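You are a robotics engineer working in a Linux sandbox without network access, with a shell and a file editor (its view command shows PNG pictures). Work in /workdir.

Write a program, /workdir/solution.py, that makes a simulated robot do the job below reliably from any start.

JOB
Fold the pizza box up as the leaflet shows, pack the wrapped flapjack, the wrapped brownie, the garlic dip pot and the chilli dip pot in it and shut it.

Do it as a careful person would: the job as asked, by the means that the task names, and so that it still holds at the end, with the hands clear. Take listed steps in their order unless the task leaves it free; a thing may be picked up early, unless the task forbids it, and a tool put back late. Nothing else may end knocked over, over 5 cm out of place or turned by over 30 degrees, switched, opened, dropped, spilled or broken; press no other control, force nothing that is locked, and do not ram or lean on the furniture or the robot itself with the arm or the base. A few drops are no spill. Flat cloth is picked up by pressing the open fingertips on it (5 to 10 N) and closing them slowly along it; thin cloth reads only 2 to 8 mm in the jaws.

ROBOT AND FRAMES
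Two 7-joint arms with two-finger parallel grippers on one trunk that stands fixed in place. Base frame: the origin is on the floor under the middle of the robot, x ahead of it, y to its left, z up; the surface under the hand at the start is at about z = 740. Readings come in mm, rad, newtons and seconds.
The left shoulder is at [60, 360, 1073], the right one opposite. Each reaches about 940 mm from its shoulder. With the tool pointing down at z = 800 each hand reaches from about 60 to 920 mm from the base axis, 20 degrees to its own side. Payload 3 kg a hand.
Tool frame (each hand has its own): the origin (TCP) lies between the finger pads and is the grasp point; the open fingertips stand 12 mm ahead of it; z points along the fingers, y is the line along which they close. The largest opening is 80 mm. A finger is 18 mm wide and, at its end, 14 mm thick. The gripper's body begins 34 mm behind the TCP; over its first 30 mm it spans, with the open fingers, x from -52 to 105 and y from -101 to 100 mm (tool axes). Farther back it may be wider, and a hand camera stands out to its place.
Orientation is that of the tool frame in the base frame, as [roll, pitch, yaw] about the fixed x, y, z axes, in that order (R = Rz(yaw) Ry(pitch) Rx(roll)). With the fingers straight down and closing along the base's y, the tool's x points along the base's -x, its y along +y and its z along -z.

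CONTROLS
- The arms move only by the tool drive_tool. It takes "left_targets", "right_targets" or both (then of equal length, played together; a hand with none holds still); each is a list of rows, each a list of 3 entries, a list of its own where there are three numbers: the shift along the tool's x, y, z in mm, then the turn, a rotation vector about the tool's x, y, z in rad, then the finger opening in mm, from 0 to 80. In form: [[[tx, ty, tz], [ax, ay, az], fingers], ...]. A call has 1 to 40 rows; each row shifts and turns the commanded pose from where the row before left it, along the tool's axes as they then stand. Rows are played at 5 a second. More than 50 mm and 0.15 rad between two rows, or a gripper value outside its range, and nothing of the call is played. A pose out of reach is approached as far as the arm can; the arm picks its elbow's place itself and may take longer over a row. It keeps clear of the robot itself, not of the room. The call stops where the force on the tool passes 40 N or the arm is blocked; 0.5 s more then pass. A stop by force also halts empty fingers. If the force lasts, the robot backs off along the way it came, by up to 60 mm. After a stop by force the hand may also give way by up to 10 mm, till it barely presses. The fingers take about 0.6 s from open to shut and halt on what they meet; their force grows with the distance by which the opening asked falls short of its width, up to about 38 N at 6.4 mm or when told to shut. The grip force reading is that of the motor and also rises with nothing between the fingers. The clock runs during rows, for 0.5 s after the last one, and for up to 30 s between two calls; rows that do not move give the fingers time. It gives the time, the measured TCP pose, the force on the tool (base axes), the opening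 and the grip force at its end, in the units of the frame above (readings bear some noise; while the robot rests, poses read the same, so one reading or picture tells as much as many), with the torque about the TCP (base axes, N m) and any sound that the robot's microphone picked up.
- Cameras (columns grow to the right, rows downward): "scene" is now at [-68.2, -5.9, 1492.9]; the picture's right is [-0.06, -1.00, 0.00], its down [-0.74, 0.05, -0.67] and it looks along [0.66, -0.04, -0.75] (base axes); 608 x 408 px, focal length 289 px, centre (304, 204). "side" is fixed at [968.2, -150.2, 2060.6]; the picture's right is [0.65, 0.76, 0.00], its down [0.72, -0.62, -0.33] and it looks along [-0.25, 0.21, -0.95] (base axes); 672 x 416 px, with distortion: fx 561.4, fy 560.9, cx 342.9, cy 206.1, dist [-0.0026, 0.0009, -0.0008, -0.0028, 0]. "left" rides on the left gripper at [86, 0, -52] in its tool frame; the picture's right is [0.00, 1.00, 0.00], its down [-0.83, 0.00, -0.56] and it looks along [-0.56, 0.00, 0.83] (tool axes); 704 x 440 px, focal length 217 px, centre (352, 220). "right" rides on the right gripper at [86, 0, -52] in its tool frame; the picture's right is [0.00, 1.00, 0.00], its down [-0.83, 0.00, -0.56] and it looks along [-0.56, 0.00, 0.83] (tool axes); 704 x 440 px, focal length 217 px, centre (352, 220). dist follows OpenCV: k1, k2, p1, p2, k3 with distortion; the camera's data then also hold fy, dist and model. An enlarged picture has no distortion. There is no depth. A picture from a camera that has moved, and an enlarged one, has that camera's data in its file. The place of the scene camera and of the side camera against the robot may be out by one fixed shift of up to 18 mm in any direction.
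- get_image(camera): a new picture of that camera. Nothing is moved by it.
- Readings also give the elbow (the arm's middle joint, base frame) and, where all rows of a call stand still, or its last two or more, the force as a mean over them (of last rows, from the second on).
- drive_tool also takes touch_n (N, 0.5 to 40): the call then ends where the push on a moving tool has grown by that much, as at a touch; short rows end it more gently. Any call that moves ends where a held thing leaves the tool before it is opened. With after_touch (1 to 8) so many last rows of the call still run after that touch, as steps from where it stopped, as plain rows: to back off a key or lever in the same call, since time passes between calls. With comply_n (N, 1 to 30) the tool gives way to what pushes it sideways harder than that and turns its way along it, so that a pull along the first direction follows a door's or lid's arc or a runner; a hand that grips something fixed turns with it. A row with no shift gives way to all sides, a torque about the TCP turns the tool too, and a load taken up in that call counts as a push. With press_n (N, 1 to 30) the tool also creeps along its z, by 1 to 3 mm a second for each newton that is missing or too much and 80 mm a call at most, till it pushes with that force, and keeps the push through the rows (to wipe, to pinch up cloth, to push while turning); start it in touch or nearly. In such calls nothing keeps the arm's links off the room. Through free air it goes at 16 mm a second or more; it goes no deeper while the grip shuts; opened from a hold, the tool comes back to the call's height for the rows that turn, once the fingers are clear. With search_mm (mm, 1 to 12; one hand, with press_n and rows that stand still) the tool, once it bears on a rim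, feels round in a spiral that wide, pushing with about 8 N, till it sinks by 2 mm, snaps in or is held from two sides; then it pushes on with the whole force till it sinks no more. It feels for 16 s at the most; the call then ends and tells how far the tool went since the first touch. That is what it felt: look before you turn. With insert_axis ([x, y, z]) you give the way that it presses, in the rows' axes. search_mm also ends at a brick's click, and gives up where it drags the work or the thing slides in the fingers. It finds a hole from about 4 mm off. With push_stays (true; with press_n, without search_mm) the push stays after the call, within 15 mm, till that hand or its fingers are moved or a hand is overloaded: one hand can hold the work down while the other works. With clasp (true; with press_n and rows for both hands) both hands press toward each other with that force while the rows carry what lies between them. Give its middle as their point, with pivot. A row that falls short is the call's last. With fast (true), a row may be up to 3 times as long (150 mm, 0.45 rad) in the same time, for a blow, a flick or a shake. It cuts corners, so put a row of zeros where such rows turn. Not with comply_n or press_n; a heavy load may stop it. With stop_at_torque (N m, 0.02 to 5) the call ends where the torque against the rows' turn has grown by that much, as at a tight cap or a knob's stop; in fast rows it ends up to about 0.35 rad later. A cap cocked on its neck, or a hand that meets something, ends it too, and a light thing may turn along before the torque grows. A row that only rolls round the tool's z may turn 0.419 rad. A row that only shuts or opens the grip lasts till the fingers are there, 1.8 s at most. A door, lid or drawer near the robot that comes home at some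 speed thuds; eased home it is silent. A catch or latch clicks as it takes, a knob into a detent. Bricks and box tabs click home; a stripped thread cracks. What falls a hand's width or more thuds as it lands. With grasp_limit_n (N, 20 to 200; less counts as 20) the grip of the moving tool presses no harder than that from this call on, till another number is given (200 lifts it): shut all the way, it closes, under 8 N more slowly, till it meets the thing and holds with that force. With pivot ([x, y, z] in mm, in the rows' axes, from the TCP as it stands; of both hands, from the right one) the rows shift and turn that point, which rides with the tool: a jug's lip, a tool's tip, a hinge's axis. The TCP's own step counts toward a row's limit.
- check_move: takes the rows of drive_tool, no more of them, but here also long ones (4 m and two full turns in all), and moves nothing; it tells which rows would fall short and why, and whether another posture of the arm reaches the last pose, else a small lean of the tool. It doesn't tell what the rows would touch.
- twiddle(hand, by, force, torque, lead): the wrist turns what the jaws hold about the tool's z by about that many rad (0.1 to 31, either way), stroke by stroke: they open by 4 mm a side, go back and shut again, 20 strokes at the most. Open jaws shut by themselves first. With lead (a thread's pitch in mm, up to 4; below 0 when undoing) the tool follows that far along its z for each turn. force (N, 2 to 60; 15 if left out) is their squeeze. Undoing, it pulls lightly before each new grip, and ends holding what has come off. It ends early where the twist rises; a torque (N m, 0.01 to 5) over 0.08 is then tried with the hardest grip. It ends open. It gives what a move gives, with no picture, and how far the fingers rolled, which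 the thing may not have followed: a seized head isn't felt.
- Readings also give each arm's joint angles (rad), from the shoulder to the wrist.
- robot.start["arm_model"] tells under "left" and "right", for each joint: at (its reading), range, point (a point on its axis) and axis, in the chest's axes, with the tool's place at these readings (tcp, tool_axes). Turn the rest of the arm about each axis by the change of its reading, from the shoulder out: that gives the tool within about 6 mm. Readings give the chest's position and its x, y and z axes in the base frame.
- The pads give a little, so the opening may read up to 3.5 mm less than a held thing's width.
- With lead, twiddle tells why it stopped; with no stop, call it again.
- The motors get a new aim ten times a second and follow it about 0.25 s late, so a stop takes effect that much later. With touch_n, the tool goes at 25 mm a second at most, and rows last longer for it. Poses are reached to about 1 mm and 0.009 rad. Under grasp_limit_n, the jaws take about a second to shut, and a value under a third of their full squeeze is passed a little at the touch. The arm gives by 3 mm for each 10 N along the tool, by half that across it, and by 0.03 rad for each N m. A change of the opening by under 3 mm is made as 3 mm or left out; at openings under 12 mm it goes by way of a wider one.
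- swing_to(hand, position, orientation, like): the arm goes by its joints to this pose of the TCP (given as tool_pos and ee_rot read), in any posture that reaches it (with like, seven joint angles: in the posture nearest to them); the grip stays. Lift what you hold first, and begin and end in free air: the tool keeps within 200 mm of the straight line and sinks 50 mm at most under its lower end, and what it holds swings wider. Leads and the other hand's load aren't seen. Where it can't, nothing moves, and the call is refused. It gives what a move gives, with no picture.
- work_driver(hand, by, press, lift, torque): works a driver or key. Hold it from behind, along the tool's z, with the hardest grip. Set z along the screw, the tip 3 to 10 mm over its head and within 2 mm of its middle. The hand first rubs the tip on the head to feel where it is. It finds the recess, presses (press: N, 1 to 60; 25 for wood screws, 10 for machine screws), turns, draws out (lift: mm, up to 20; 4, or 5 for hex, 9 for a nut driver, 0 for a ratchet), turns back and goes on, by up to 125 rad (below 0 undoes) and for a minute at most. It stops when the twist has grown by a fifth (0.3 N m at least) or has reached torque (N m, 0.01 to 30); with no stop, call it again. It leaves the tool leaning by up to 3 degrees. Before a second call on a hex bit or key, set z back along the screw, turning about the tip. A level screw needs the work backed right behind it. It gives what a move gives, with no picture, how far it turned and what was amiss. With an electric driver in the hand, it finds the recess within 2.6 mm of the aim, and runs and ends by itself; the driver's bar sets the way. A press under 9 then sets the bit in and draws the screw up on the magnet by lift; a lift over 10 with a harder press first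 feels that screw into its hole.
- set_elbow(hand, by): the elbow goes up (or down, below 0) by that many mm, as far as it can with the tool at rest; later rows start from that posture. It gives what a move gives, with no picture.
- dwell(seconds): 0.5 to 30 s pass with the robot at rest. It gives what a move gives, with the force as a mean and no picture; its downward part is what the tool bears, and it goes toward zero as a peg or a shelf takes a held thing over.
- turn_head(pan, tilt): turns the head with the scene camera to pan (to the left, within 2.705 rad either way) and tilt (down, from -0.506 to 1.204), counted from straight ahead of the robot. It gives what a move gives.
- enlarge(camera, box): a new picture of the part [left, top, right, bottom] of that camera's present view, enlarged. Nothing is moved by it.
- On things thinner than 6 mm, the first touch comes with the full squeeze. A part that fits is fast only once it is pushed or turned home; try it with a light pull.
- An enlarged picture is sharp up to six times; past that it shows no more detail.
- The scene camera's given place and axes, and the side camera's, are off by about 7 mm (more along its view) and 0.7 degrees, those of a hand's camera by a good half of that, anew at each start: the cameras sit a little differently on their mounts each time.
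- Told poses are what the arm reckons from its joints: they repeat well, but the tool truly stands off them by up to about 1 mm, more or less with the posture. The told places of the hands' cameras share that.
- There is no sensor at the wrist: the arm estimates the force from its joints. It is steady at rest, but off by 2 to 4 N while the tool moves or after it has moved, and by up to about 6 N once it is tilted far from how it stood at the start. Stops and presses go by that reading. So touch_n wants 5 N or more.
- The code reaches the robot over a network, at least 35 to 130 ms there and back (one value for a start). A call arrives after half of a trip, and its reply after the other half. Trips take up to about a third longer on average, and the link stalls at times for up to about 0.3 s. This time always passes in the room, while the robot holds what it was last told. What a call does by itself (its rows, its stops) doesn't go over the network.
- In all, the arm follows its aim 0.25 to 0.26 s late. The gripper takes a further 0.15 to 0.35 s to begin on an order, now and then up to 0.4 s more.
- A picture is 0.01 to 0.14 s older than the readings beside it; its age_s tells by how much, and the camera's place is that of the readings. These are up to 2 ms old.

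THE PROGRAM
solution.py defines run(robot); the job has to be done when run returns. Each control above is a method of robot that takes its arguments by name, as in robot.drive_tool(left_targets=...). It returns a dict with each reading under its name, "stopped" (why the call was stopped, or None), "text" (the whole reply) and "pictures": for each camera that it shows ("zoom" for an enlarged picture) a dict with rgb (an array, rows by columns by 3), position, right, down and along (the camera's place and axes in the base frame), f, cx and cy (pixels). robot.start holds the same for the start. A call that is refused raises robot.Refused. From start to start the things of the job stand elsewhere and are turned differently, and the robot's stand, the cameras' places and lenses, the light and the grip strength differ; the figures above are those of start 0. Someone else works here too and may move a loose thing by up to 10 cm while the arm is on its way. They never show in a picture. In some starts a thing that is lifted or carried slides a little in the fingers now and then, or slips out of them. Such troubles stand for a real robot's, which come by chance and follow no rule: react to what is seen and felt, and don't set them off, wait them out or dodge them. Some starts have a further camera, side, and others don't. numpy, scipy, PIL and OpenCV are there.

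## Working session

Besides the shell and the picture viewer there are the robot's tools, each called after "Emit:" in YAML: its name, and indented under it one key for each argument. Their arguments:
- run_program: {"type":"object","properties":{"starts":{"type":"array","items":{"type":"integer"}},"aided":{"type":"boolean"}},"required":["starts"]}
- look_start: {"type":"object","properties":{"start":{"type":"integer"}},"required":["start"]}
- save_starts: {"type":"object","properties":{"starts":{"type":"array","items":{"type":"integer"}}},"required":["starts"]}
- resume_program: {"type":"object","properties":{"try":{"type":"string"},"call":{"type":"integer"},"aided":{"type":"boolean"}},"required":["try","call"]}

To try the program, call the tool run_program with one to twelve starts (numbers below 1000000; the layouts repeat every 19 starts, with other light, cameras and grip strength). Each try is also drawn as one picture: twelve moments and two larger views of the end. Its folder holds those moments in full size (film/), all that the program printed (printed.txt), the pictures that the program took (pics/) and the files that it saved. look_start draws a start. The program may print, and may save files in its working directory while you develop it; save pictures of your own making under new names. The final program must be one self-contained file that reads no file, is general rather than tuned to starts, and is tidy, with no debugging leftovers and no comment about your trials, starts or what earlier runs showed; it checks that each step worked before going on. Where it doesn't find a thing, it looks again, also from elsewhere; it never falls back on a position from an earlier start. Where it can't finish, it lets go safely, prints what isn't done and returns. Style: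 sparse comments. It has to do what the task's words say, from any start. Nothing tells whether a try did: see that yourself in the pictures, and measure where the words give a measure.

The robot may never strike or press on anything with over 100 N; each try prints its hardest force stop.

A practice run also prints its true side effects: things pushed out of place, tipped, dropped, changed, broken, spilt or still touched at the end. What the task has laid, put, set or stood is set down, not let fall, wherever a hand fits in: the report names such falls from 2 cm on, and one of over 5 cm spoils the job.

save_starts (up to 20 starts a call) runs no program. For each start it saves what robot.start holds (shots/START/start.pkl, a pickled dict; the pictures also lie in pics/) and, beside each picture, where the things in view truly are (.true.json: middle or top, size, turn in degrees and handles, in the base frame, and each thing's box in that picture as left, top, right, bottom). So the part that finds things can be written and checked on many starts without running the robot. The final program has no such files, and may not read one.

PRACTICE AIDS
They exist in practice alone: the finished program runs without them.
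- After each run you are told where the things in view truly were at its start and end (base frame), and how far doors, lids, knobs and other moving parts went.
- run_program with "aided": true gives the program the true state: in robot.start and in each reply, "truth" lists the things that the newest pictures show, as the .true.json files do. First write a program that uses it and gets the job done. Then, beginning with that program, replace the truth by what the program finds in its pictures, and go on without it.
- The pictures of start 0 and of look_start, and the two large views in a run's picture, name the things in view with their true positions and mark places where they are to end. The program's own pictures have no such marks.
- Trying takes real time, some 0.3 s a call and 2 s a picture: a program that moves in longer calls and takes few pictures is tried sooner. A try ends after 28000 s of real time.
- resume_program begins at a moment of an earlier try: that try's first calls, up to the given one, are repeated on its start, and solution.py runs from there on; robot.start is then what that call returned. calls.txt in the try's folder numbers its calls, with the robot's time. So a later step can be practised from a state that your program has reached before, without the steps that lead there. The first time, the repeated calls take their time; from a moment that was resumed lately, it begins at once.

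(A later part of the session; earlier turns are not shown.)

```bash
cd /workdir && ls && wc -l src/* && cat build
```

```text
F2
L
L2
R
S
build
dev.py
e1.py
e10.py
e11.py
e12.py
e13.py
e2.py
e3.py
e4.py
e5.py
e6.py
e7.py
e8.py
e9.py
ed.py
fake.py
fake2.py
feas.py
geom.py
gl.py
head.py
jc.py
keep_051.py
kin.py
lay.py
lay2.py
lay3.py
lib0.py
lib1.py
mk.sh
mont.py
ops1.py
ops2.py
ops3.py
ops4.py
ops5.py
ov.py
over.py
pics
rect.py
rect2.py
rectify.py
runs
shots
solution.py
src
start0
stat.py
summ.py
t1.py
t2.py
t3.py
t4.py
t5.py
t6.py
t7.py
t8.py
t9.py
thumb.py
tm.py
topmap.py
v
vv.py
x1.py
x2.py
x3.py
x4.py
  234 src/a_base.py
   71 src/b_model.py
  263 src/c_sight.py
  135 src/d_plan.py
  217 src/e_bench.py
  461 src/f_job.py
 1381 total
#!/usr/bin/env python3
"""./build            final
   ./build dev [until=STEP] [from=RUN:STEP]"""
import sys,glob,pickle,zlib,base64
s=''.join(open(f).read() for f in sorted(glob.glob('/workdir/src/[a-f]_*.py')))
if 'dev' in sys.argv:
    o=dict(a.split('=',1) for a in sys.argv[1:] if '=' in a); R=None
    if 'from' in o:
        run,step=o['from'].split(':'); d=sorted(glob.glob(f'/workdir/runs/{run}') or glob.glob(f'/workdir/runs/{run}*'))[0]
        S=pickle.loads(zlib.decompress(open(d+'/states.pkl','rb').read())); k=[k for k in S if k.startswith(step)][0]
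        R=base64.b64encode(zlib.compress(pickle.dumps((k,*S[k])))).decode(); print('resume',d[14:],'call',S[k][0],k)
    s+=open('/workdir/over.py').read()+f"UNTIL={o.get('until')!r}\nRESUME={R!r}\n"
    if 'extra' in o: s+=open(o['extra']).read()
compile(s,'solution.py','exec'); open('/workdir/solution.py','w').write(s)
```

```bash
cd /workdir && cat src/a_base.py src/b_model.py
```

```text
"""Folds the pizza box as the leaflet shows, packs the four sides and shuts it.

Lengths are in mm, angles in degrees. The box frame has its origin under the middle of the
base, x across the box, y toward the lid and z up.
"""
import re
from contextlib import suppress
from functools import partial
from itertools import zip_longest
from typing import NamedTuple

import cv2
import numpy as np
from numpy.linalg import norm
from scipy.spatial.transform import Rotation

TABLE = 740.0
HANDS = ('left', 'right')
OTHER = {'left': 'right', 'right': 'left'}
HEADING = {'left': 115, 'right': 245}  # where the hand camera stands with the wrist mid-range
TIP = (0, 0, 12)
STILL = [(None, None, None)]


class Trouble(Exception):
    """A step did not go as planned."""


class Lost(Exception):
    """A thing cannot be found."""


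def vec(*values):
    return np.array(values, float)


def sin(a):
    return np.sin(np.radians(a))


def cos(a):
    return np.cos(np.radians(a))


def wrap(a, span=360):
    return (a + span / 2) % span - span / 2


def rot_x(a):
    return np.array([[1, 0, 0], [0, cos(a), -sin(a)], [0, sin(a), cos(a)]])


def rot_y(a):
    return np.array([[cos(a), 0, sin(a)], [0, 1, 0], [-sin(a), 0, cos(a)]])


def rot_z(a):
    return np.array([[cos(a), -sin(a), 0], [sin(a), cos(a), 0], [0, 0, 1]])


def turned(rotvec):
    return Rotation.from_rotvec(rotvec).as_matrix()


def turn_between(start, end):
    return Rotation.from_matrix(start.T @ end).as_rotvec()


def down(head, lean=0, toward=None):
    """Fingers down, camera on the side `head`, wrist leaning to the side `toward`."""
    toward = head if toward is None else toward
    return rot_z(toward) @ rot_y(lean) @ rot_z(head - toward) @ np.diag([1., -1, -1])


class Frame:
    def __init__(self, origin, axes):
        self.origin, self.axes = np.asarray(origin, float), axes
        self.yaw = np.degrees(np.arctan2(axes[1, 0], axes[0, 0]))

    @staticmethod
    def flat(x, y, yaw, z=TABLE):
        return Frame((x, y, z), rot_z(yaw))

    @property
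    def place(self):
        return vec(*self.origin[:2], self.yaw)

    def point(self, p):
        return self.origin + np.asarray(p, float) @ self.axes.T

    def local(self, p):
        return (np.asarray(p, float) - self.origin) @ self.axes

    def sub(self, x, y, yaw=0):
        return Frame(self.point((x, y, 0)), self.axes @ rot_z(yaw))

    def hinged(self, pivot, rotation):
        """This frame after a turn about one of its points."""
        return Frame(self.point(pivot - rotation @ pivot), self.axes @ rotation)

    def __call__(self, p, rotation, opening=None, at=TIP):
        """The waypoint that puts the tool's point `at` on the point p of this frame."""
        rotation = self.axes @ rotation
        return self.point(p) - rotation @ np.asarray(at, float), rotation, opening


ROOM = Frame.flat(0, 0, 0)


class Arms:
    """Drives the hands through waypoints (position, rotation, opening); None keeps a value."""

    def __init__(self, robot):
        self.robot, self.reading, self.clicks = robot, robot.start, 0
        self.aim = {h: self.pose(h) for h in HANDS}
        self.grip = {h: float(np.clip(self.opening(h), 0, 80)) for h in HANDS}

    def pose(self, hand):
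        rotation = Rotation.from_euler('xyz', self.reading[hand + '_ee_rot']).as_matrix()
        return vec(*self.reading[hand + '_tool_pos']), rotation

    def tip(self, hand):
        position, rotation = self.pose(hand)
        return position + rotation @ TIP

    def force(self, hand):
        return vec(*self.reading.get(hand + '_mean force', self.reading[hand + '_ft_force']))

    def load(self, hand):
        return norm(self.force(hand))

    def opening(self, hand):
        return self.reading[hand + '_opening']

    def wait(self, seconds):
        self.reading = self.robot.dwell(seconds=seconds)

    def spread(self, ways, step):
        """One waypoint for each row; the hands reach their n-th waypoints together."""
        rows = {hand: [(*self.aim[hand], self.grip[hand])] for hand in ways}
        for stage in zip_longest(*ways.values(), fillvalue=STILL[0]):
            legs = {}
            for hand, goal in zip(ways, stage):
                p, rotation, _ = last = rows[hand][-1]
                q, end, grip = [old if new is None else new for old, new in zip(last, goal)]
                legs[hand] = p, rotation, q - p, turn_between(rotation, end), float(np.clip(grip, 0, 80))
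            n = 1 + int(max(max(norm(leg[2]) / step, norm(leg[3]) / .145) for leg in legs.values()) - 1e-6)
            for hand, (p, rotation, shift, turn, grip) in legs.items():
                rows[hand] += [(p + shift * k, rotation @ turned(turn * k), grip) for k in np.arange(1, n + 1) / n]
        return {hand: way[1:] for hand, way in rows.items()}

    def go(self, ways, step=45, **options):
        """Plays the ways together. Raises Trouble where a hand is stopped or falls short."""
        rows, targets = self.spread(ways, step), {}
        for hand, way in rows.items():
            targets[hand + '_targets'] = [
                [((q - p) @ rotation).tolist(), turn_between(rotation, end).tolist(), grip]
                for (p, rotation, *_), (q, end, grip) in zip([self.aim[hand], *way], way[:40])]
        self.reading = self.robot.drive_tool(**targets, **options)
        text, stopped = self.reading['text'], self.reading['stopped'] or ''
        self.clicks += sum(line.count('click') for line in text.split('\n') if line.startswith('heard'))
        played = min(40, len(way))
        for hand, way in rows.items():
            *self.aim[hand], self.grip[hand] = way[played - 1]
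        short = re.search(r'out of reach.*?row (\d+).*short by ([\d.]+) mm and ([\d.]+) rad', text)
        if stopped or short:
            idle = {hand: [(*self.aim[hand], None)] * len(way) for hand in HANDS if hand not in ways}
            self.aim.update({hand: self.pose(hand) for hand in (HANDS if stopped else ways)})
            if 'left the tool' in stopped and self.grip['left' if 'left hand' in stopped else 'right']:
                played = min(played, int(re.search(r'row (\d+)', stopped)[1])) - 1
                rows.update(idle)
            elif not stopped and float(short[2]) < 3 and float(short[3]) < .1:
                played = int(short[1])
            else:
                raise Trouble(stopped or 'a pose is out of reach')
        if played < len(way):
            self.go({hand: way[played:] for hand, way in rows.items()}, step, **options)

    def up(self, hand, height):
        p, rotation = self.aim[hand]
        rise = max(0, TABLE + height - (p + rotation @ TIP)[2])
        return [(p + (0, 0, rise * k), rotation, None) for k in (.4, 1)]

    def travel(self, goals, height, land=True):
        """Lifts the hands, takes them across, turning each wrist the way it can go, and lowers them."""
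        ways = {}
        for hand, (goal, end, opening) in goals.items():
            way = self.up(hand, height)
            p, rotation, _ = way[-1]
            over = goal + (0, 0, max(0, TABLE + height - (goal + end @ TIP)[2]))
            a, b = [HEADING[hand] + wrap(np.degrees(np.arctan2(r[0, 1], -r[1, 1])) - HEADING[hand])
                    for r in (rotation, end)]
            half = rotation @ turned(turn_between(rotation, end) / 2) if abs(a - b) < 120 else down((a + b) / 2)
            ways[hand] = way + [((p + over) / 2, half, opening), (over, end, opening)]
            ways[hand] += [(goal + (over - goal) * k, end, opening) for k in (.2, .06, 0)] * land
        self.go(ways)
        for hand in () if land else goals:
            (p, rotation), (q, end) = self.aim[hand], self.pose(hand)
            if norm(p - q) > 3 or norm(turn_between(rotation, end)) > .03:
                self.aim[hand] = q, end

    def untwist(self, hand):
        """Brings the elbow back on top if the arm has wound itself up."""
        joints, (p, rotation) = self.reading[hand + '_joint angles'], self.aim[hand]
        if max(abs(joints[0] - joints[2]) / 2, abs(joints[4])) > .8 or abs(joints[1] * joints[2]) > .25 or joints[5] < 0:
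            with suppress(self.robot.Refused):
                self.reading = self.robot.swing_to(
                    hand=hand, position=p.tolist(), orientation=Rotation.from_matrix(rotation).as_euler('xyz').tolist(),
                    like=[0, 0, 0, 2.2, 0, .9, joints[6]])
                self.aim[hand] = self.pose(hand)

    def press(self, hands, newtons):
        """Lowers hands that hover just over the card until each pushes with that force."""
        def lowered(hand, by):
            return self.aim[hand][0] - (0, 0, by), self.aim[hand][1], None
        free = {h: self.force(h)[2] for h in hands}
        self.go({h: [lowered(h, by) for by in np.linspace(3, 5 + newtons / 3, 3 + int(newtons / 5))] + STILL * 2
                 for h in hands}, step=5)
        for _ in range(6):
            lack = {h: newtons + free[h] - self.force(h)[2] for h in hands}
            if max(map(abs, lack.values())) < 3.5:
                return
            self.go({h: [lowered(h, np.clip(lack[h] / 2.6, -4, 4))] + STILL * 2 for h in hands})
        raise Trouble('no firm touch')

    def bear(self, hand, pose, depth, newtons):
        """Goes to pose(depth), and deeper, until the hand pushes sideways with that force; returns the depth."""
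        for _ in range(4):
            self.go({hand: [pose(depth)] + STILL * 2}, step=5)
            lack = newtons - norm(self.force(hand)[:2])
            if lack < 2:
                return depth
            depth += min(3.5, lack / 1.2)
        raise Trouble('no hold on the edge')


def mirrored(x, y):
    """A symmetrical outline from its right half."""
    return list(zip(x, y)) + [(-a, b) for a, b in zip(x, y)][::-1]


def prism(outline, low, high):
    return np.array([(x, y, z) for z in (low, high) for x, y in outline], float)


def block(xs, ys, zs):
    return prism([(x, y) for x in xs for y in ys], *zs)


def border(outline, gap):
    """Points along a convex outline, each with the direction that leads out of it."""
    corners, found = vec(*outline), []
    for a, b in zip(corners, np.roll(corners, -1, 0)):
        length = norm(b - a)
        out = vec(b[1] - a[1], a[0] - b[0]) / length
        out *= np.sign(out @ (a - corners.mean(0)))
        count = int(length / gap)
        found += [(*(a + (b - a) * (i + .5) / count), *out) for i in range(count)]
    return np.array(found)


# name: parent, a point of the crease, the heading from the crease onto the panel, the flat outline
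PANELS = {
    'base': (None, None, None, mirrored((91.5, 91.5), (-96.5, 96.5))),
    'front': ('base', (0, -96.5), -90, mirrored((93, 93), (-135.6, -96.5))),
    'top': ('front', (0, -135.6), -90, mirrored((90, 90), (-142.4, -135.6))),
    'inner': ('top', (0, -142.4), -90, mirrored((86.5, 89.5), (-180, -142.4))),
    'back': ('base', (0, 96.5), 90, mirrored((92, 92), (96.5, 135.6))),
    'lid': ('back', (0, 135.6), 90, mirrored((88, 88), (135.6, 318.3))),
    'flap': ('lid', (0, 318.3), 90, mirrored((82.7, 71.3), (318.3, 349))),
}
for _side, _heading in ((1, 0), (-1, 180)):
    for _name, _parent, _crease, _toward, _outline in (
            ('side', 'base', (91.5, 0), _heading, ((91.5, -93.3), (130.8, -93.3), (130.8, 93.3), (91.5, 93.3))),
            ('front ear', ('side', _side), (0, -93.3), -90,
             ((94, -93.3), (128.7, -93.3), (128.7, -125), (119, -143.5), (94, -143.5))),
            ('back ear', ('side', _side), (0, 93.3), 90,
             ((94, 93.3), (128.7, 93.3), (128.7, 121), (119, 139.5), (94, 139.5))),
            ('wing', 'lid', (86.5, 0), _heading,
             ((86.5, 140), (99, 146), (110, 158), (118.5, 175), (118.5, 300), (86.5, 312)))):
        PANELS[_name, _side] = (_parent, (_side * _crease[0], _crease[1]), _toward,
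                                [(_side * x, y) for x, y in _outline])
CARD = 2.8
SLABS = {name: prism(panel[3], 0, CARD) for name, panel in PANELS.items()}
BORDERS = {name: border(panel[3], 5) for name, panel in PANELS.items()}


class Box(Frame):
    """The place of the box and the angle of each of its creases."""

    def __init__(self, place, fold):
        super().__init__((*place[:2], TABLE), rot_z(place[2]))
        self.fold, self.panels = fold, {}
        for name, (parent, crease, heading, _) in PANELS.items():
            self.panels[name] = self if parent is None else self.panels[parent].hinged(
                vec(*crease, CARD / 2), rot_z(heading) @ rot_y(-fold.get(name, 0)) @ rot_z(-heading))

    def at(self, place):
        return Box(place, self.fold)

    def bent(self, angles):
        return Box(self.place, {**self.fold, **angles})

    def solids(self):
        return [frame.point(SLABS[name]) for name, frame in self.panels.items()]
```

```bash
cd /workdir && cat src/c_sight.py src/d_plan.py
```

```text
SHOULDER = {'left': vec(60, 360, 1073), 'right': vec(60, -360, 1073)}
BALL = np.array([rot_z(a) @ (cos(b), 0, sin(b)) for a in range(0, 360, 45) for b in (-65, -22, 22, 65)])
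CELL = 4
GRID = np.stack(np.meshgrid(np.arange(100, 1000, CELL), np.arange(-500, 900, CELL), [TABLE], indexing='ij'), -1)[:, :, 0]


def grown(mask, by):
    return cv2.dilate(np.uint8(mask), cv2.getStructuringElement(cv2.MORPH_ELLIPSE, (2 * by + 1,) * 2)) > 0


def robot_solids(arms, camera):
    """Rough shapes of the hands and arms, to tell what they hide from a camera."""
    solids = []
    for hand in HANDS:
        tool, half = Frame(*arms.pose(hand)), arms.opening(hand) / 2
        parts = [block((-12, 12), (s * (half - 2), s * (half + 28)), (-36, 14)) for s in (1, -1)]
        parts += [block((-30, 30), (-105, 105), (-107, -33)), block((-55, 50), (-50, 50), (-270, -38))]
        if hand != camera:
            parts.append(block((30, 115), (-22, 22), (-95, -38)))
        joints = tool.point((0, 0, -240)), vec(*arms.reading[hand + '_elbow']), SHOULDER[hand]
        links = [np.vstack([joint + 85 * BALL for joint in joints[i:i + 2]]) for i in (0, 1)]
        solids += [tool.point(part) for part in parts] + links * (hand != camera)
    return solids


def commonest_grey(colours):
    hues = np.diff(np.log(colours))
    counts, a, b = np.histogram2d(*hues.T, 31, [(-.16, .16), (-.24, .24)])
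    i, j = np.unravel_index(cv2.GaussianBlur(counts, (0, 0), 1.5).argmax(), counts.shape)
    return np.median(colours[np.abs(hues - (a[i], b[j])).max(1) < .06], 0)


class View:
    """A picture, balanced so that the table is grey, and the place of its camera."""

    def __init__(self, camera, picture, mount, error, white, hiding):
        self.camera, self.mount, self.size = camera, mount, picture['rgb'].shape[:2]
        self.told = Frame(picture['position'], np.column_stack([picture[k] for k in ('right', 'down', 'along')]))
        self.f, self.middle = picture['f'], vec(picture['cx'], picture['cy']) - .5
        self.correct(error)
        self.clear = np.float32(~self.mask(hiding))
        rgb = cv2.GaussianBlur(np.float32(picture['rgb']) + 1, (0, 0), .7)
        spots = self.pixels(GRID[60:180, 75:275].reshape(-1, 3))
        table = self.read(rgb, spots)[self.read(self.clear, spots) > .9]
        self.white = commonest_grey(table) if white is None else white
        grey = (table / self.white)[np.abs(np.diff(np.log(table / self.white))).max(1) < .06]
        self.rgb = rgb / np.float32(self.white * (np.median(grey) if len(grey) > 300 else 1))
        red, green, blue = cv2.split(self.rgb)
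        self.hue = np.dstack([np.log(red / green), np.log(green / blue)])
        self.warmth = (red - blue) * ((.5 - self.hue[..., 0]) / .15).clip(0, 1)
        self.card = np.float32((np.abs(self.hue - (.18, .3)) < (.12, .17)).all(2) & (green > .2))

    def correct(self, error):
        """The error is a shift and a turn in the axes of the camera's mount."""
        self.eye = Frame(self.told.origin + self.mount @ error[:3],
                         turned(self.mount @ np.radians(error[3:])) @ self.told.axes)

    def pixels(self, points):
        p = self.eye.local(points)
        return self.middle + self.f * p[..., :2] / np.maximum(p[..., 2:], 1)

    def read(self, image, pixels):
        """The image's values at these pixels; zero outside it."""
        spots = np.float32(pixels.reshape(-1, pixels.shape[-2], 2).clip(-9, 9999))
        values = cv2.remap(np.float32(image), spots, None, cv2.INTER_LINEAR)
        return values.reshape(pixels.shape[:-1] + image.shape[2:])

    def from_above(self, image, points=GRID):
        return self.read(image, self.pixels(points))

    def mask(self, solids, near=8):
        image = np.zeros(self.size, np.uint8)
        for p in map(self.eye.local, solids):
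            a, b = p[p[:, 2] > near, None], p[p[:, 2] <= near]
            if len(a):
                cuts = a + (b - a) * (a[..., 2:] - near) / (a[..., 2:] - b[:, 2:])
                p = np.vstack([a[:, 0], cuts.reshape(-1, 3)])
                hull = cv2.convexHull(np.int32((self.middle + self.f * p[:, :2] / p[:, 2:]) * 8))
                cv2.fillConvexPoly(image, hull, 1, shift=3)
        return image > 0

    def evidence(self):
        return (2 * self.card - 1) * self.clear


def edge_points(box, eye, shift=(0, 0)):
    """The border points of all panels, on the face that the eye sees, shifted outward and along."""
    points = []
    for name, frame in box.panels.items():
        flat, out = BORDERS[name][:, :2], BORDERS[name][:, 2:]
        flat = flat + shift[0] * out + shift[1] * out[:, ::-1] * (1, -1)
        points.append(frame.point(np.c_[flat, np.full(len(flat), CARD * (frame.local(eye)[2] > 0))]))
    return np.vstack(points)


class Edges:
    """Where a view shows the outline of the box, within `reach` mm of where it is expected."""

    def __init__(self, view, box, reach):
        points, outward, onward = [edge_points(box, view.eye.origin, s) for s in ((0, 0), (1, 0), (0, 1))]
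        spots, scale = view.pixels(points), view.eye.local(points)[:, 2].clip(1) / view.f
        normal = (view.pixels(onward) - spots)[:, ::-1] * (1, -1)
        normal /= norm(normal, axis=1, keepdims=True) + 1e-9
        breadth = ((view.pixels(outward) - spots) * normal).sum(1)
        normal *= np.sign(breadth)[:, None]
        body = view.mask(box.solids())
        line = spots[:, None] + normal[:, None] * np.c_[[-4, 0, 4, 6]]
        self.use = ((view.read(view.clear, line).min(1) > .9) & (view.read(body, line[:, 2:]).max(1) < .1)
                    & (np.abs(breadth) * scale > .15) & (scale * view.f > 30))
        self.view, self.normal, self.scale = view, normal[self.use], scale[self.use]
        self.found, self.seen = spots[self.use], np.zeros(self.use.sum(), bool)
        if self.use.any():
            self.search(np.clip(reach / self.scale, 2, 40))

    def search(self, reach):
        steps = np.arange(-int(reach.max()) - 4, int(reach.max()) + 5)
        line = self.found[:, None] + self.normal[:, None] * steps[:, None]
        warmth, card, clear = [self.view.read(image, line) for image in
                               (self.view.warmth, self.view.card, self.view.clear)]
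        fall = warmth[:, :-2] - warmth[:, 2:]
        off = np.abs(steps[3:-3]) / reach[:, None]
        merit = (fall[:, 2:-2] * (1 - .4 * off) * (off <= 1) * (card[:, :-6] > .5) * (card[:, 6:] < .5)
                 * (clear[:, 6:] > .9))
        rows, best = np.arange(len(line)), merit.argmax(1)
        weights = fall[rows[:, None], best[:, None] + np.arange(1, 4)].clip(1e-6)
        self.found = self.found + self.normal * (steps[best + 3] + weights @ (-1, 0, 1) / weights.sum(1))[:, None]
        self.seen = merit[rows, best] > .04

    def misses(self, box):
        spots = self.view.pixels(edge_points(box, self.view.eye.origin)[self.use])
        return (((spots - self.found) * self.normal).sum(1) * self.scale)[self.seen]


def agreement(views, box):
    """The share of the expected outline that the views show in its place."""
    edges = [Edges(view, box, 5) for view in views]
    return sum((np.abs(e.misses(box)) < np.maximum(2.8, e.scale[e.seen])).sum() for e in edges) / max(
        30, sum(len(e.seen) for e in edges))


def fit(views, box, creases=(), errors=None, leeway=(40, 40, 15), reaches=(16, 10, 6, 4, 3)):
    """Fits the place of the box, the given creases and, if given, the cameras' errors to the views.

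    Returns the box and how uncertain its place is.
    """
    cameras = list(errors or ())
    start = np.hstack([box.place, [box.fold.get(name, 0) for name in creases], *[errors[c] for c in cameras]])
    leeway = np.hstack([leeway, [8] * len(creases),
                        *[np.repeat((15, 1) if camera == 'scene' else (4, .5), 3) for camera in cameras]])

    def build(values):
        for i, camera in enumerate(cameras):
            errors[camera] = values[3 + len(creases):][6 * i:6 * i + 6]
        for view in views if cameras else ():
            view.correct(errors[view.camera])
        return Box(values[:3], {**box.fold, **dict(zip(creases, values[3:]))})

    def misses(values):
        guess = build(values)
        return np.hstack([e.misses(guess) for e in edges])

    values = start
    for reach in reaches:
        guess = build(values)
        edges = [Edges(view, guess, reach) for view in views]
        miss = misses(values)
        slope = np.column_stack([misses(values + nudge) - miss for nudge in np.eye(len(values)) * .02]) / .02
        step = np.zeros(len(values))
        for softness in (reach, reach / 2, reach / 4, reach / 4):
            weight = .25 / (1 + ((miss + slope @ step) / softness) ** 2)
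            stiffness = slope.T * weight @ slope + np.diag(leeway ** -2.)
            step = -np.linalg.solve(stiffness, slope.T * weight @ miss + (values - start) / leeway ** 2)
        values = values + step
    return build(values), np.sqrt(np.diag(np.linalg.inv(stiffness))[:3] @ (1, 1, 2.3 ** 2))


def scan(views, box, crease, angles):
    """The box with the angle at this crease that explains the views best; a tie keeps the expected one."""
    evidence = [view.evidence() for view in views]

    def merit(angle):
        solids = box.bent({crease: angle}).solids()
        shown = sum(e[view.mask(solids)].sum() for view, e in zip(views, evidence))
        return shown - 2 * abs(angle - box.fold.get(crease, 0))
    return box.bent({crease: max(angles, key=merit)})


def search(view, box, yaws):
    """The place on the table where the outline of the box matches a wide view best."""
    half = 100
    shown = cv2.copyMakeBorder(view.from_above(view.evidence()), *[half] * 4, cv2.BORDER_CONSTANT)
    around = GRID[:2 * half + 1, :2 * half + 1] - GRID[half, half] + box.origin
    best = -np.inf
    for yaw in yaws:
        body = view.from_above(view.mask(box.at((*box.origin[:2], yaw)).solids()), around) > .5
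        match = cv2.matchTemplate(shown, np.float32(1.6 * body - .6 * grown(body, 4)), cv2.TM_CCORR)
        if match.max() > best:
            best, place = match.max(), (*GRID.reshape(-1, 3)[match.argmax(), :2], yaw)
    return box.at(place)


def covered(views, box):
    """The points of the flat blank that most views show as hidden under something."""
    votes = sum(view.from_above(view.evidence() * view.mask(box.solids())) for view in views)
    return GRID[grown(~grown(votes > -.9, 1), 1)]


class Food(NamedTuple):
    size: tuple
    height: float
    label: tuple
    colour: tuple
    spot: tuple

    @property
    def round(self):
        return self.size[0] == self.size[1]

    def depth(self, size, x, y):
        return size[0] / 2 - np.hypot(x, y) if self.round else np.minimum(size[0] / 2 - abs(x), size[1] / 2 - abs(y))


# top face, height, white label, colour against the table, place in the box
FOOD = {
    'wrapped flapjack': Food((100, 42), 22, (45, 19), (1.26, 1.01, .66), (-39, -24, 90)),
    'wrapped brownie': Food((75, 46), 26, (45, 19), (.64, .51, .44), (39, 42, 90)),
    'garlic dip pot': Food((53, 53), 30, (53, 53), (1.53, 1.5, 1.46), (-36, 57, 80)),
    'chilli dip pot': Food((53, 53), 30, (41, 41), (1.2, .49, .42), (33, -33, 54)),
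}
BOARD = 10


def match_food(view, food, guess, span, cell, turns):
    """The frame under the food within `span` of the guess, and how well the view matches it, up to 1."""
    half, steps = (np.add(food.size, 16) / 2 / cell).astype(int), int(span / cell)
    x, y = np.meshgrid(*[np.arange(-n, n + 1) * cell for n in half], indexing='ij')
    label, top = food.depth(food.label, x, y), food.depth(food.size, x, y)
    pattern = np.float32(np.clip(label / max(cell, 1.5) + .5, 0, 1) - .2 * ((abs(x) < 17) & (abs(y) < 4)))
    band, window = np.float32((top > 1) & (top < 5)), np.float32(label > -6)
    x, y = np.meshgrid(*[np.arange(-n, n + 1) * cell for n in half + steps], indexing='ij')
    points, best = np.dstack([x, y, np.full(x.shape, food.height)]), (guess, 0)
    for turn in (0,) if food.round else turns:
        frame = guess.sub(0, 0, turn)
        rgb = view.from_above(view.rgb, frame.point(points)) + 1e-3
        off = np.log(cv2.GaussianBlur(rgb, (0, 0), 1.2 / cell) / food.colour)
        tint = np.diff(off) / (.12 + .45 * abs(np.diff(np.log(food.colour))))
        alike = np.float32(np.exp(-(tint ** 4).sum(2) - (off[..., 0] / (.4 if food.label == food.size else .6)) ** 4))
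        shape = cv2.matchTemplate(rgb[..., 2], pattern, cv2.TM_CCOEFF_NORMED, mask=window)
        body = cv2.matchTemplate(alike, band / band.sum(), cv2.TM_CCORR)
        score = np.nan_to_num(shape, posinf=0, neginf=0).clip(0, 1) * (body / .6).clip(0, 1)
        if score.max() > best[1]:
            shift = (np.unravel_index(score.argmax(), score.shape) - vec(steps)) * cell
            best = frame.sub(*shift), score.max()
    return best


def on_board(view, food, item):
    """Whether the green of the board shows round the food."""
    x, y = np.mgrid[-70:71:3, -70:71:3]
    hue = view.from_above(view.hue, item.point(np.dstack([x, y, 0 * x])))
    return (hue[abs(food.depth(food.size, x, y) + 7.5) < 4.5, 0] < -.25).mean() > .25


def patch(*rectangles):
    """Points round rectangles that are given as (least x, most x, least y, most y)."""
    return np.vstack([border(((a, c), (b, c), (b, d), (a, d)), 12)[:, :2] for a, b, c, d in rectangles])


class Needs(NamedTuple):
    """What some work needs around the box, in the box frame."""
    bare: np.ndarray  # nothing may stand here
    low: np.ndarray  # nothing taller than the food may stand here
    borne: np.ndarray  # this has to lie on the table
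    reach: list  # hand, fingertip, rotation
    yaws: tuple = (-180, 0, 180)  # least, best, most


def at_wing(back):
    """The farthest pose of the right hand at a wing, with the back wall at this angle."""
    return 'right', rot_x(back) @ (85, 174, -8) + (0, 96.5, 0), rot_x(back) @ down(270, 15, 0)


LID_FLAT = (-119, 119, 135, 349)
FOR_SIDES = Needs(
    patch((-131, 131, -145, 140), (-93, 93, -183, 0), LID_FLAT, (-178, 178, -190, -55)),
    patch((-245, 245, -210, -10), (-225, 225, 0, 70)),
    patch((-178, 178, -190, 135)),
    [('right', (-25, -72, 3), down(180, 18)), ('right', (-143, -112, 0), down(190)),
     ('right', (-65, -115, 16), down(190, 20, 180))],
    (60, 85, 135))
FOR_WALLS = Needs(
    patch((-138, 138, -150, 150), (-93, 93, -183, 0), LID_FLAT, (-45, 5, -215, 0)),
    patch((-230, 230, -190, 190), (-120, 80, -300, 0)),
    patch((-95, 95, -215, 135)),
    [('right', (0, -55, 3), down(270, 12)), ('right', (130, -130, 16), down(270, 10)),
     ('right', (67, -69, 16), down(270, 10)), ('right', (-49, -80, 45), down(180)),
     ('left', (-135, 125, 65), down(90, 10)), ('left', (-67, 69, 65), down(90, 10))],
    (-15, 15, 45))
FOR_LID = Needs(
    patch((-110, 110, -115, 135), LID_FLAT, (-55, 30, 135, 425)),
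    patch((-200, 110, -290, 0)),
    patch((-95, 95, -100, 140)),
    [at_wing(46), ('right', (39, 42, 9), down(270)), ('right', (-36, 57, 9), down(260)),
     ('left', (0, 270, 190), rot_x(-42) @ down(180))],
    (-10, 5, 45))


def placed(points, places):
    """The points of the box frame as they lie for each of the places."""
    x, y, yaw = places.T[..., None]
    return x + cos(yaw) * points[:, 0] - sin(yaw) * points[:, 1], y + sin(yaw) * points[:, 0] + cos(yaw) * points[:, 1]


def spare_reach(hand, tip, rotation, places):
    """How much of the arm's length is to spare at this pose, for each place of the box."""
    wrist = tip - 219 * rotation[:, 2]
    x, y = placed(np.array([wrist, tip]), places)
    arm = np.c_[x[:, 0], y[:, 0], np.full(len(x), TABLE + wrist[2])] - SHOULDER[hand]
    axis = np.c_[np.diff(x), np.diff(y), np.full(len(x), tip[2] - wrist[2])] / 219
    stretch = np.hypot((arm * axis).sum(1), norm(np.cross(arm, axis), axis=1) - 88)
    return np.minimum(712 - stretch, stretch - 260)


class Table:
    """A map of what stands on the table besides the box."""

    def __init__(self):
        self.taken = np.zeros(GRID.shape[:2], bool)
        self.by_food = np.zeros(GRID.shape[:2], bool)

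    def update(self, view, box, food):
        shade = [prism(solid[:, :2], TABLE, solid[:, 2].max()) for solid in box.solids()]
        known = ~grown(view.from_above(view.clear * ~view.mask(shade)) < .99, 4)
        light = np.log(view.rgb[..., 1])
        steep = np.hypot(cv2.Sobel(light, -1, 1, 0), cv2.Sobel(light, -1, 0, 1)) / 8
        odd = (np.abs(cv2.GaussianBlur(view.hue, (0, 0), 1)).max(2) > .11) | (light < -1) | (steep > .07)
        self.taken[known] = view.from_above(odd)[known] > .5
        for item in food:
            self.by_food |= norm(GRID[..., :2] - item.origin[:2], axis=2) < 105
        near = (GRID[..., 0] < 450) & (abs(GRID[..., 1]) < 230)
        self.edge = GRID[(self.taken & near).sum(1) > .7 * near.sum(1).max(), 0, 0].max(initial=200)
        count, parts, sizes, _ = cv2.connectedComponentsWithStats(np.uint8(self.taken & (GRID[..., 0] > self.edge + 30)))
        things = (parts > 0) & (sizes[parts, cv2.CC_STAT_AREA] > 25)
        self.room = [CELL * (cv2.distanceTransform(np.uint8(~m), cv2.DIST_L2, 5)
                             - cv2.distanceTransform(np.uint8(m), cv2.DIST_L2, 5))
                     for m in (things, things & ~self.by_food)]

    def margin(self, needs, places):
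        """The least room to spare, for each place of the box."""
        margins = [spare_reach(*pose, places) for pose in needs.reach]
        for points, room in zip((needs.bare, needs.low), self.room):
            cells = [((v - v0) / CELL).round().astype(int).clip(0, n - 1)
                     for v, v0, n in zip(placed(points, places), GRID[0, 0], room.shape)]
            margins.append(room[tuple(cells)].min(1))
        least, _, most = needs.yaws
        return np.min([*margins, placed(needs.bare, places)[0].min(1) - 180,
                       placed(needs.borne, places)[0].min(1) - self.edge,
                       20 + 4 * np.minimum(places[:, 2] - least, most - places[:, 2])], 0)

    def better_place(self, needs, box):
        """Where the box should go for this work; None if it may stay."""
        least, best, most = needs.yaws
        places = np.mgrid[400:700:10, 0:380:10, least:most + 1:5].reshape(3, -1).T
        margin, here = self.margin(needs, places), self.margin(needs, box.place[None])[0]
        if here > min(10, margin.max() - 6):
            return None
        effort = norm(places[:, :2] - box.place[:2], axis=1) / 40 + abs(places[:, 2] - best) / 5
        goal = places[np.argmax(np.minimum(margin, 35) - effort)]
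        return goal if (abs(goal - box.place) > (8, 8, 3)).any() else None

    def route(self, box, goal, reach=()):
        """Places that lead the box to the goal past the other things."""
        outline = np.vstack([box.local(frame.point(np.c_[BORDERS[name][::3, :2], BORDERS[name][::3, 0] * 0]))
                             for name, frame in box.panels.items()])[:, :2]
        share = np.linspace(0, 1, 13)[:, None]
        bows = np.mgrid[-120:121:20, -120:121:20, :1].reshape(3, -1).T
        routes = box.place + share * (*(goal - box.place)[:2], wrap(goal[2] - box.yaw)) + \
            4 * share * (1 - share) * bows[:, None]
        margin = self.margin(Needs(outline, outline[:1], FOR_LID.borne, reach, (-999, 0, 999)), routes.reshape(-1, 3))
        cost = (np.clip(25 - margin, 0, None) ** 2).reshape(len(bows), -1).sum(1) + norm(bows, axis=1)
        return routes[cost.argmin()]

    def press_points(self, route):
        """Two fingertip poses with which the hands can slide the flat blank along the route."""
        spots = [(x, y, 10) for x in (-70, -35, 0, 35, 70) for y in range(-165, 300, 30)]
        spots = vec(*spots, *[(x, y, 10) for x in (-110, 110) for y in range(-75, 76, 30)])
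        x, y = placed(spots, route)
        left, right = [np.minimum([spare_reach(hand, spot, down(0), route).min() for spot in spots],
                                  x.min(0) - self.edge - 30) for hand in HANDS]
        dx, dy = x[:, :, None] - x[:, None], y[:, :, None] - y[:, None]
        heading = np.degrees(np.arctan2(dy, dx))
        merit = np.min(np.broadcast_arrays(left[:, None], right, np.hypot(dx, dy)[0] - 205,
                                           3 * (heading.min(0) - 40), 3 * (155 - heading.max(0))), 0)
        i, j = np.unravel_index(merit.argmax(), merit.shape)
        heading = heading[0, i, j] - route[0, 2]
        return {'left': (spots[i], down(heading)), 'right': (spots[j], down(heading + 180))}
```

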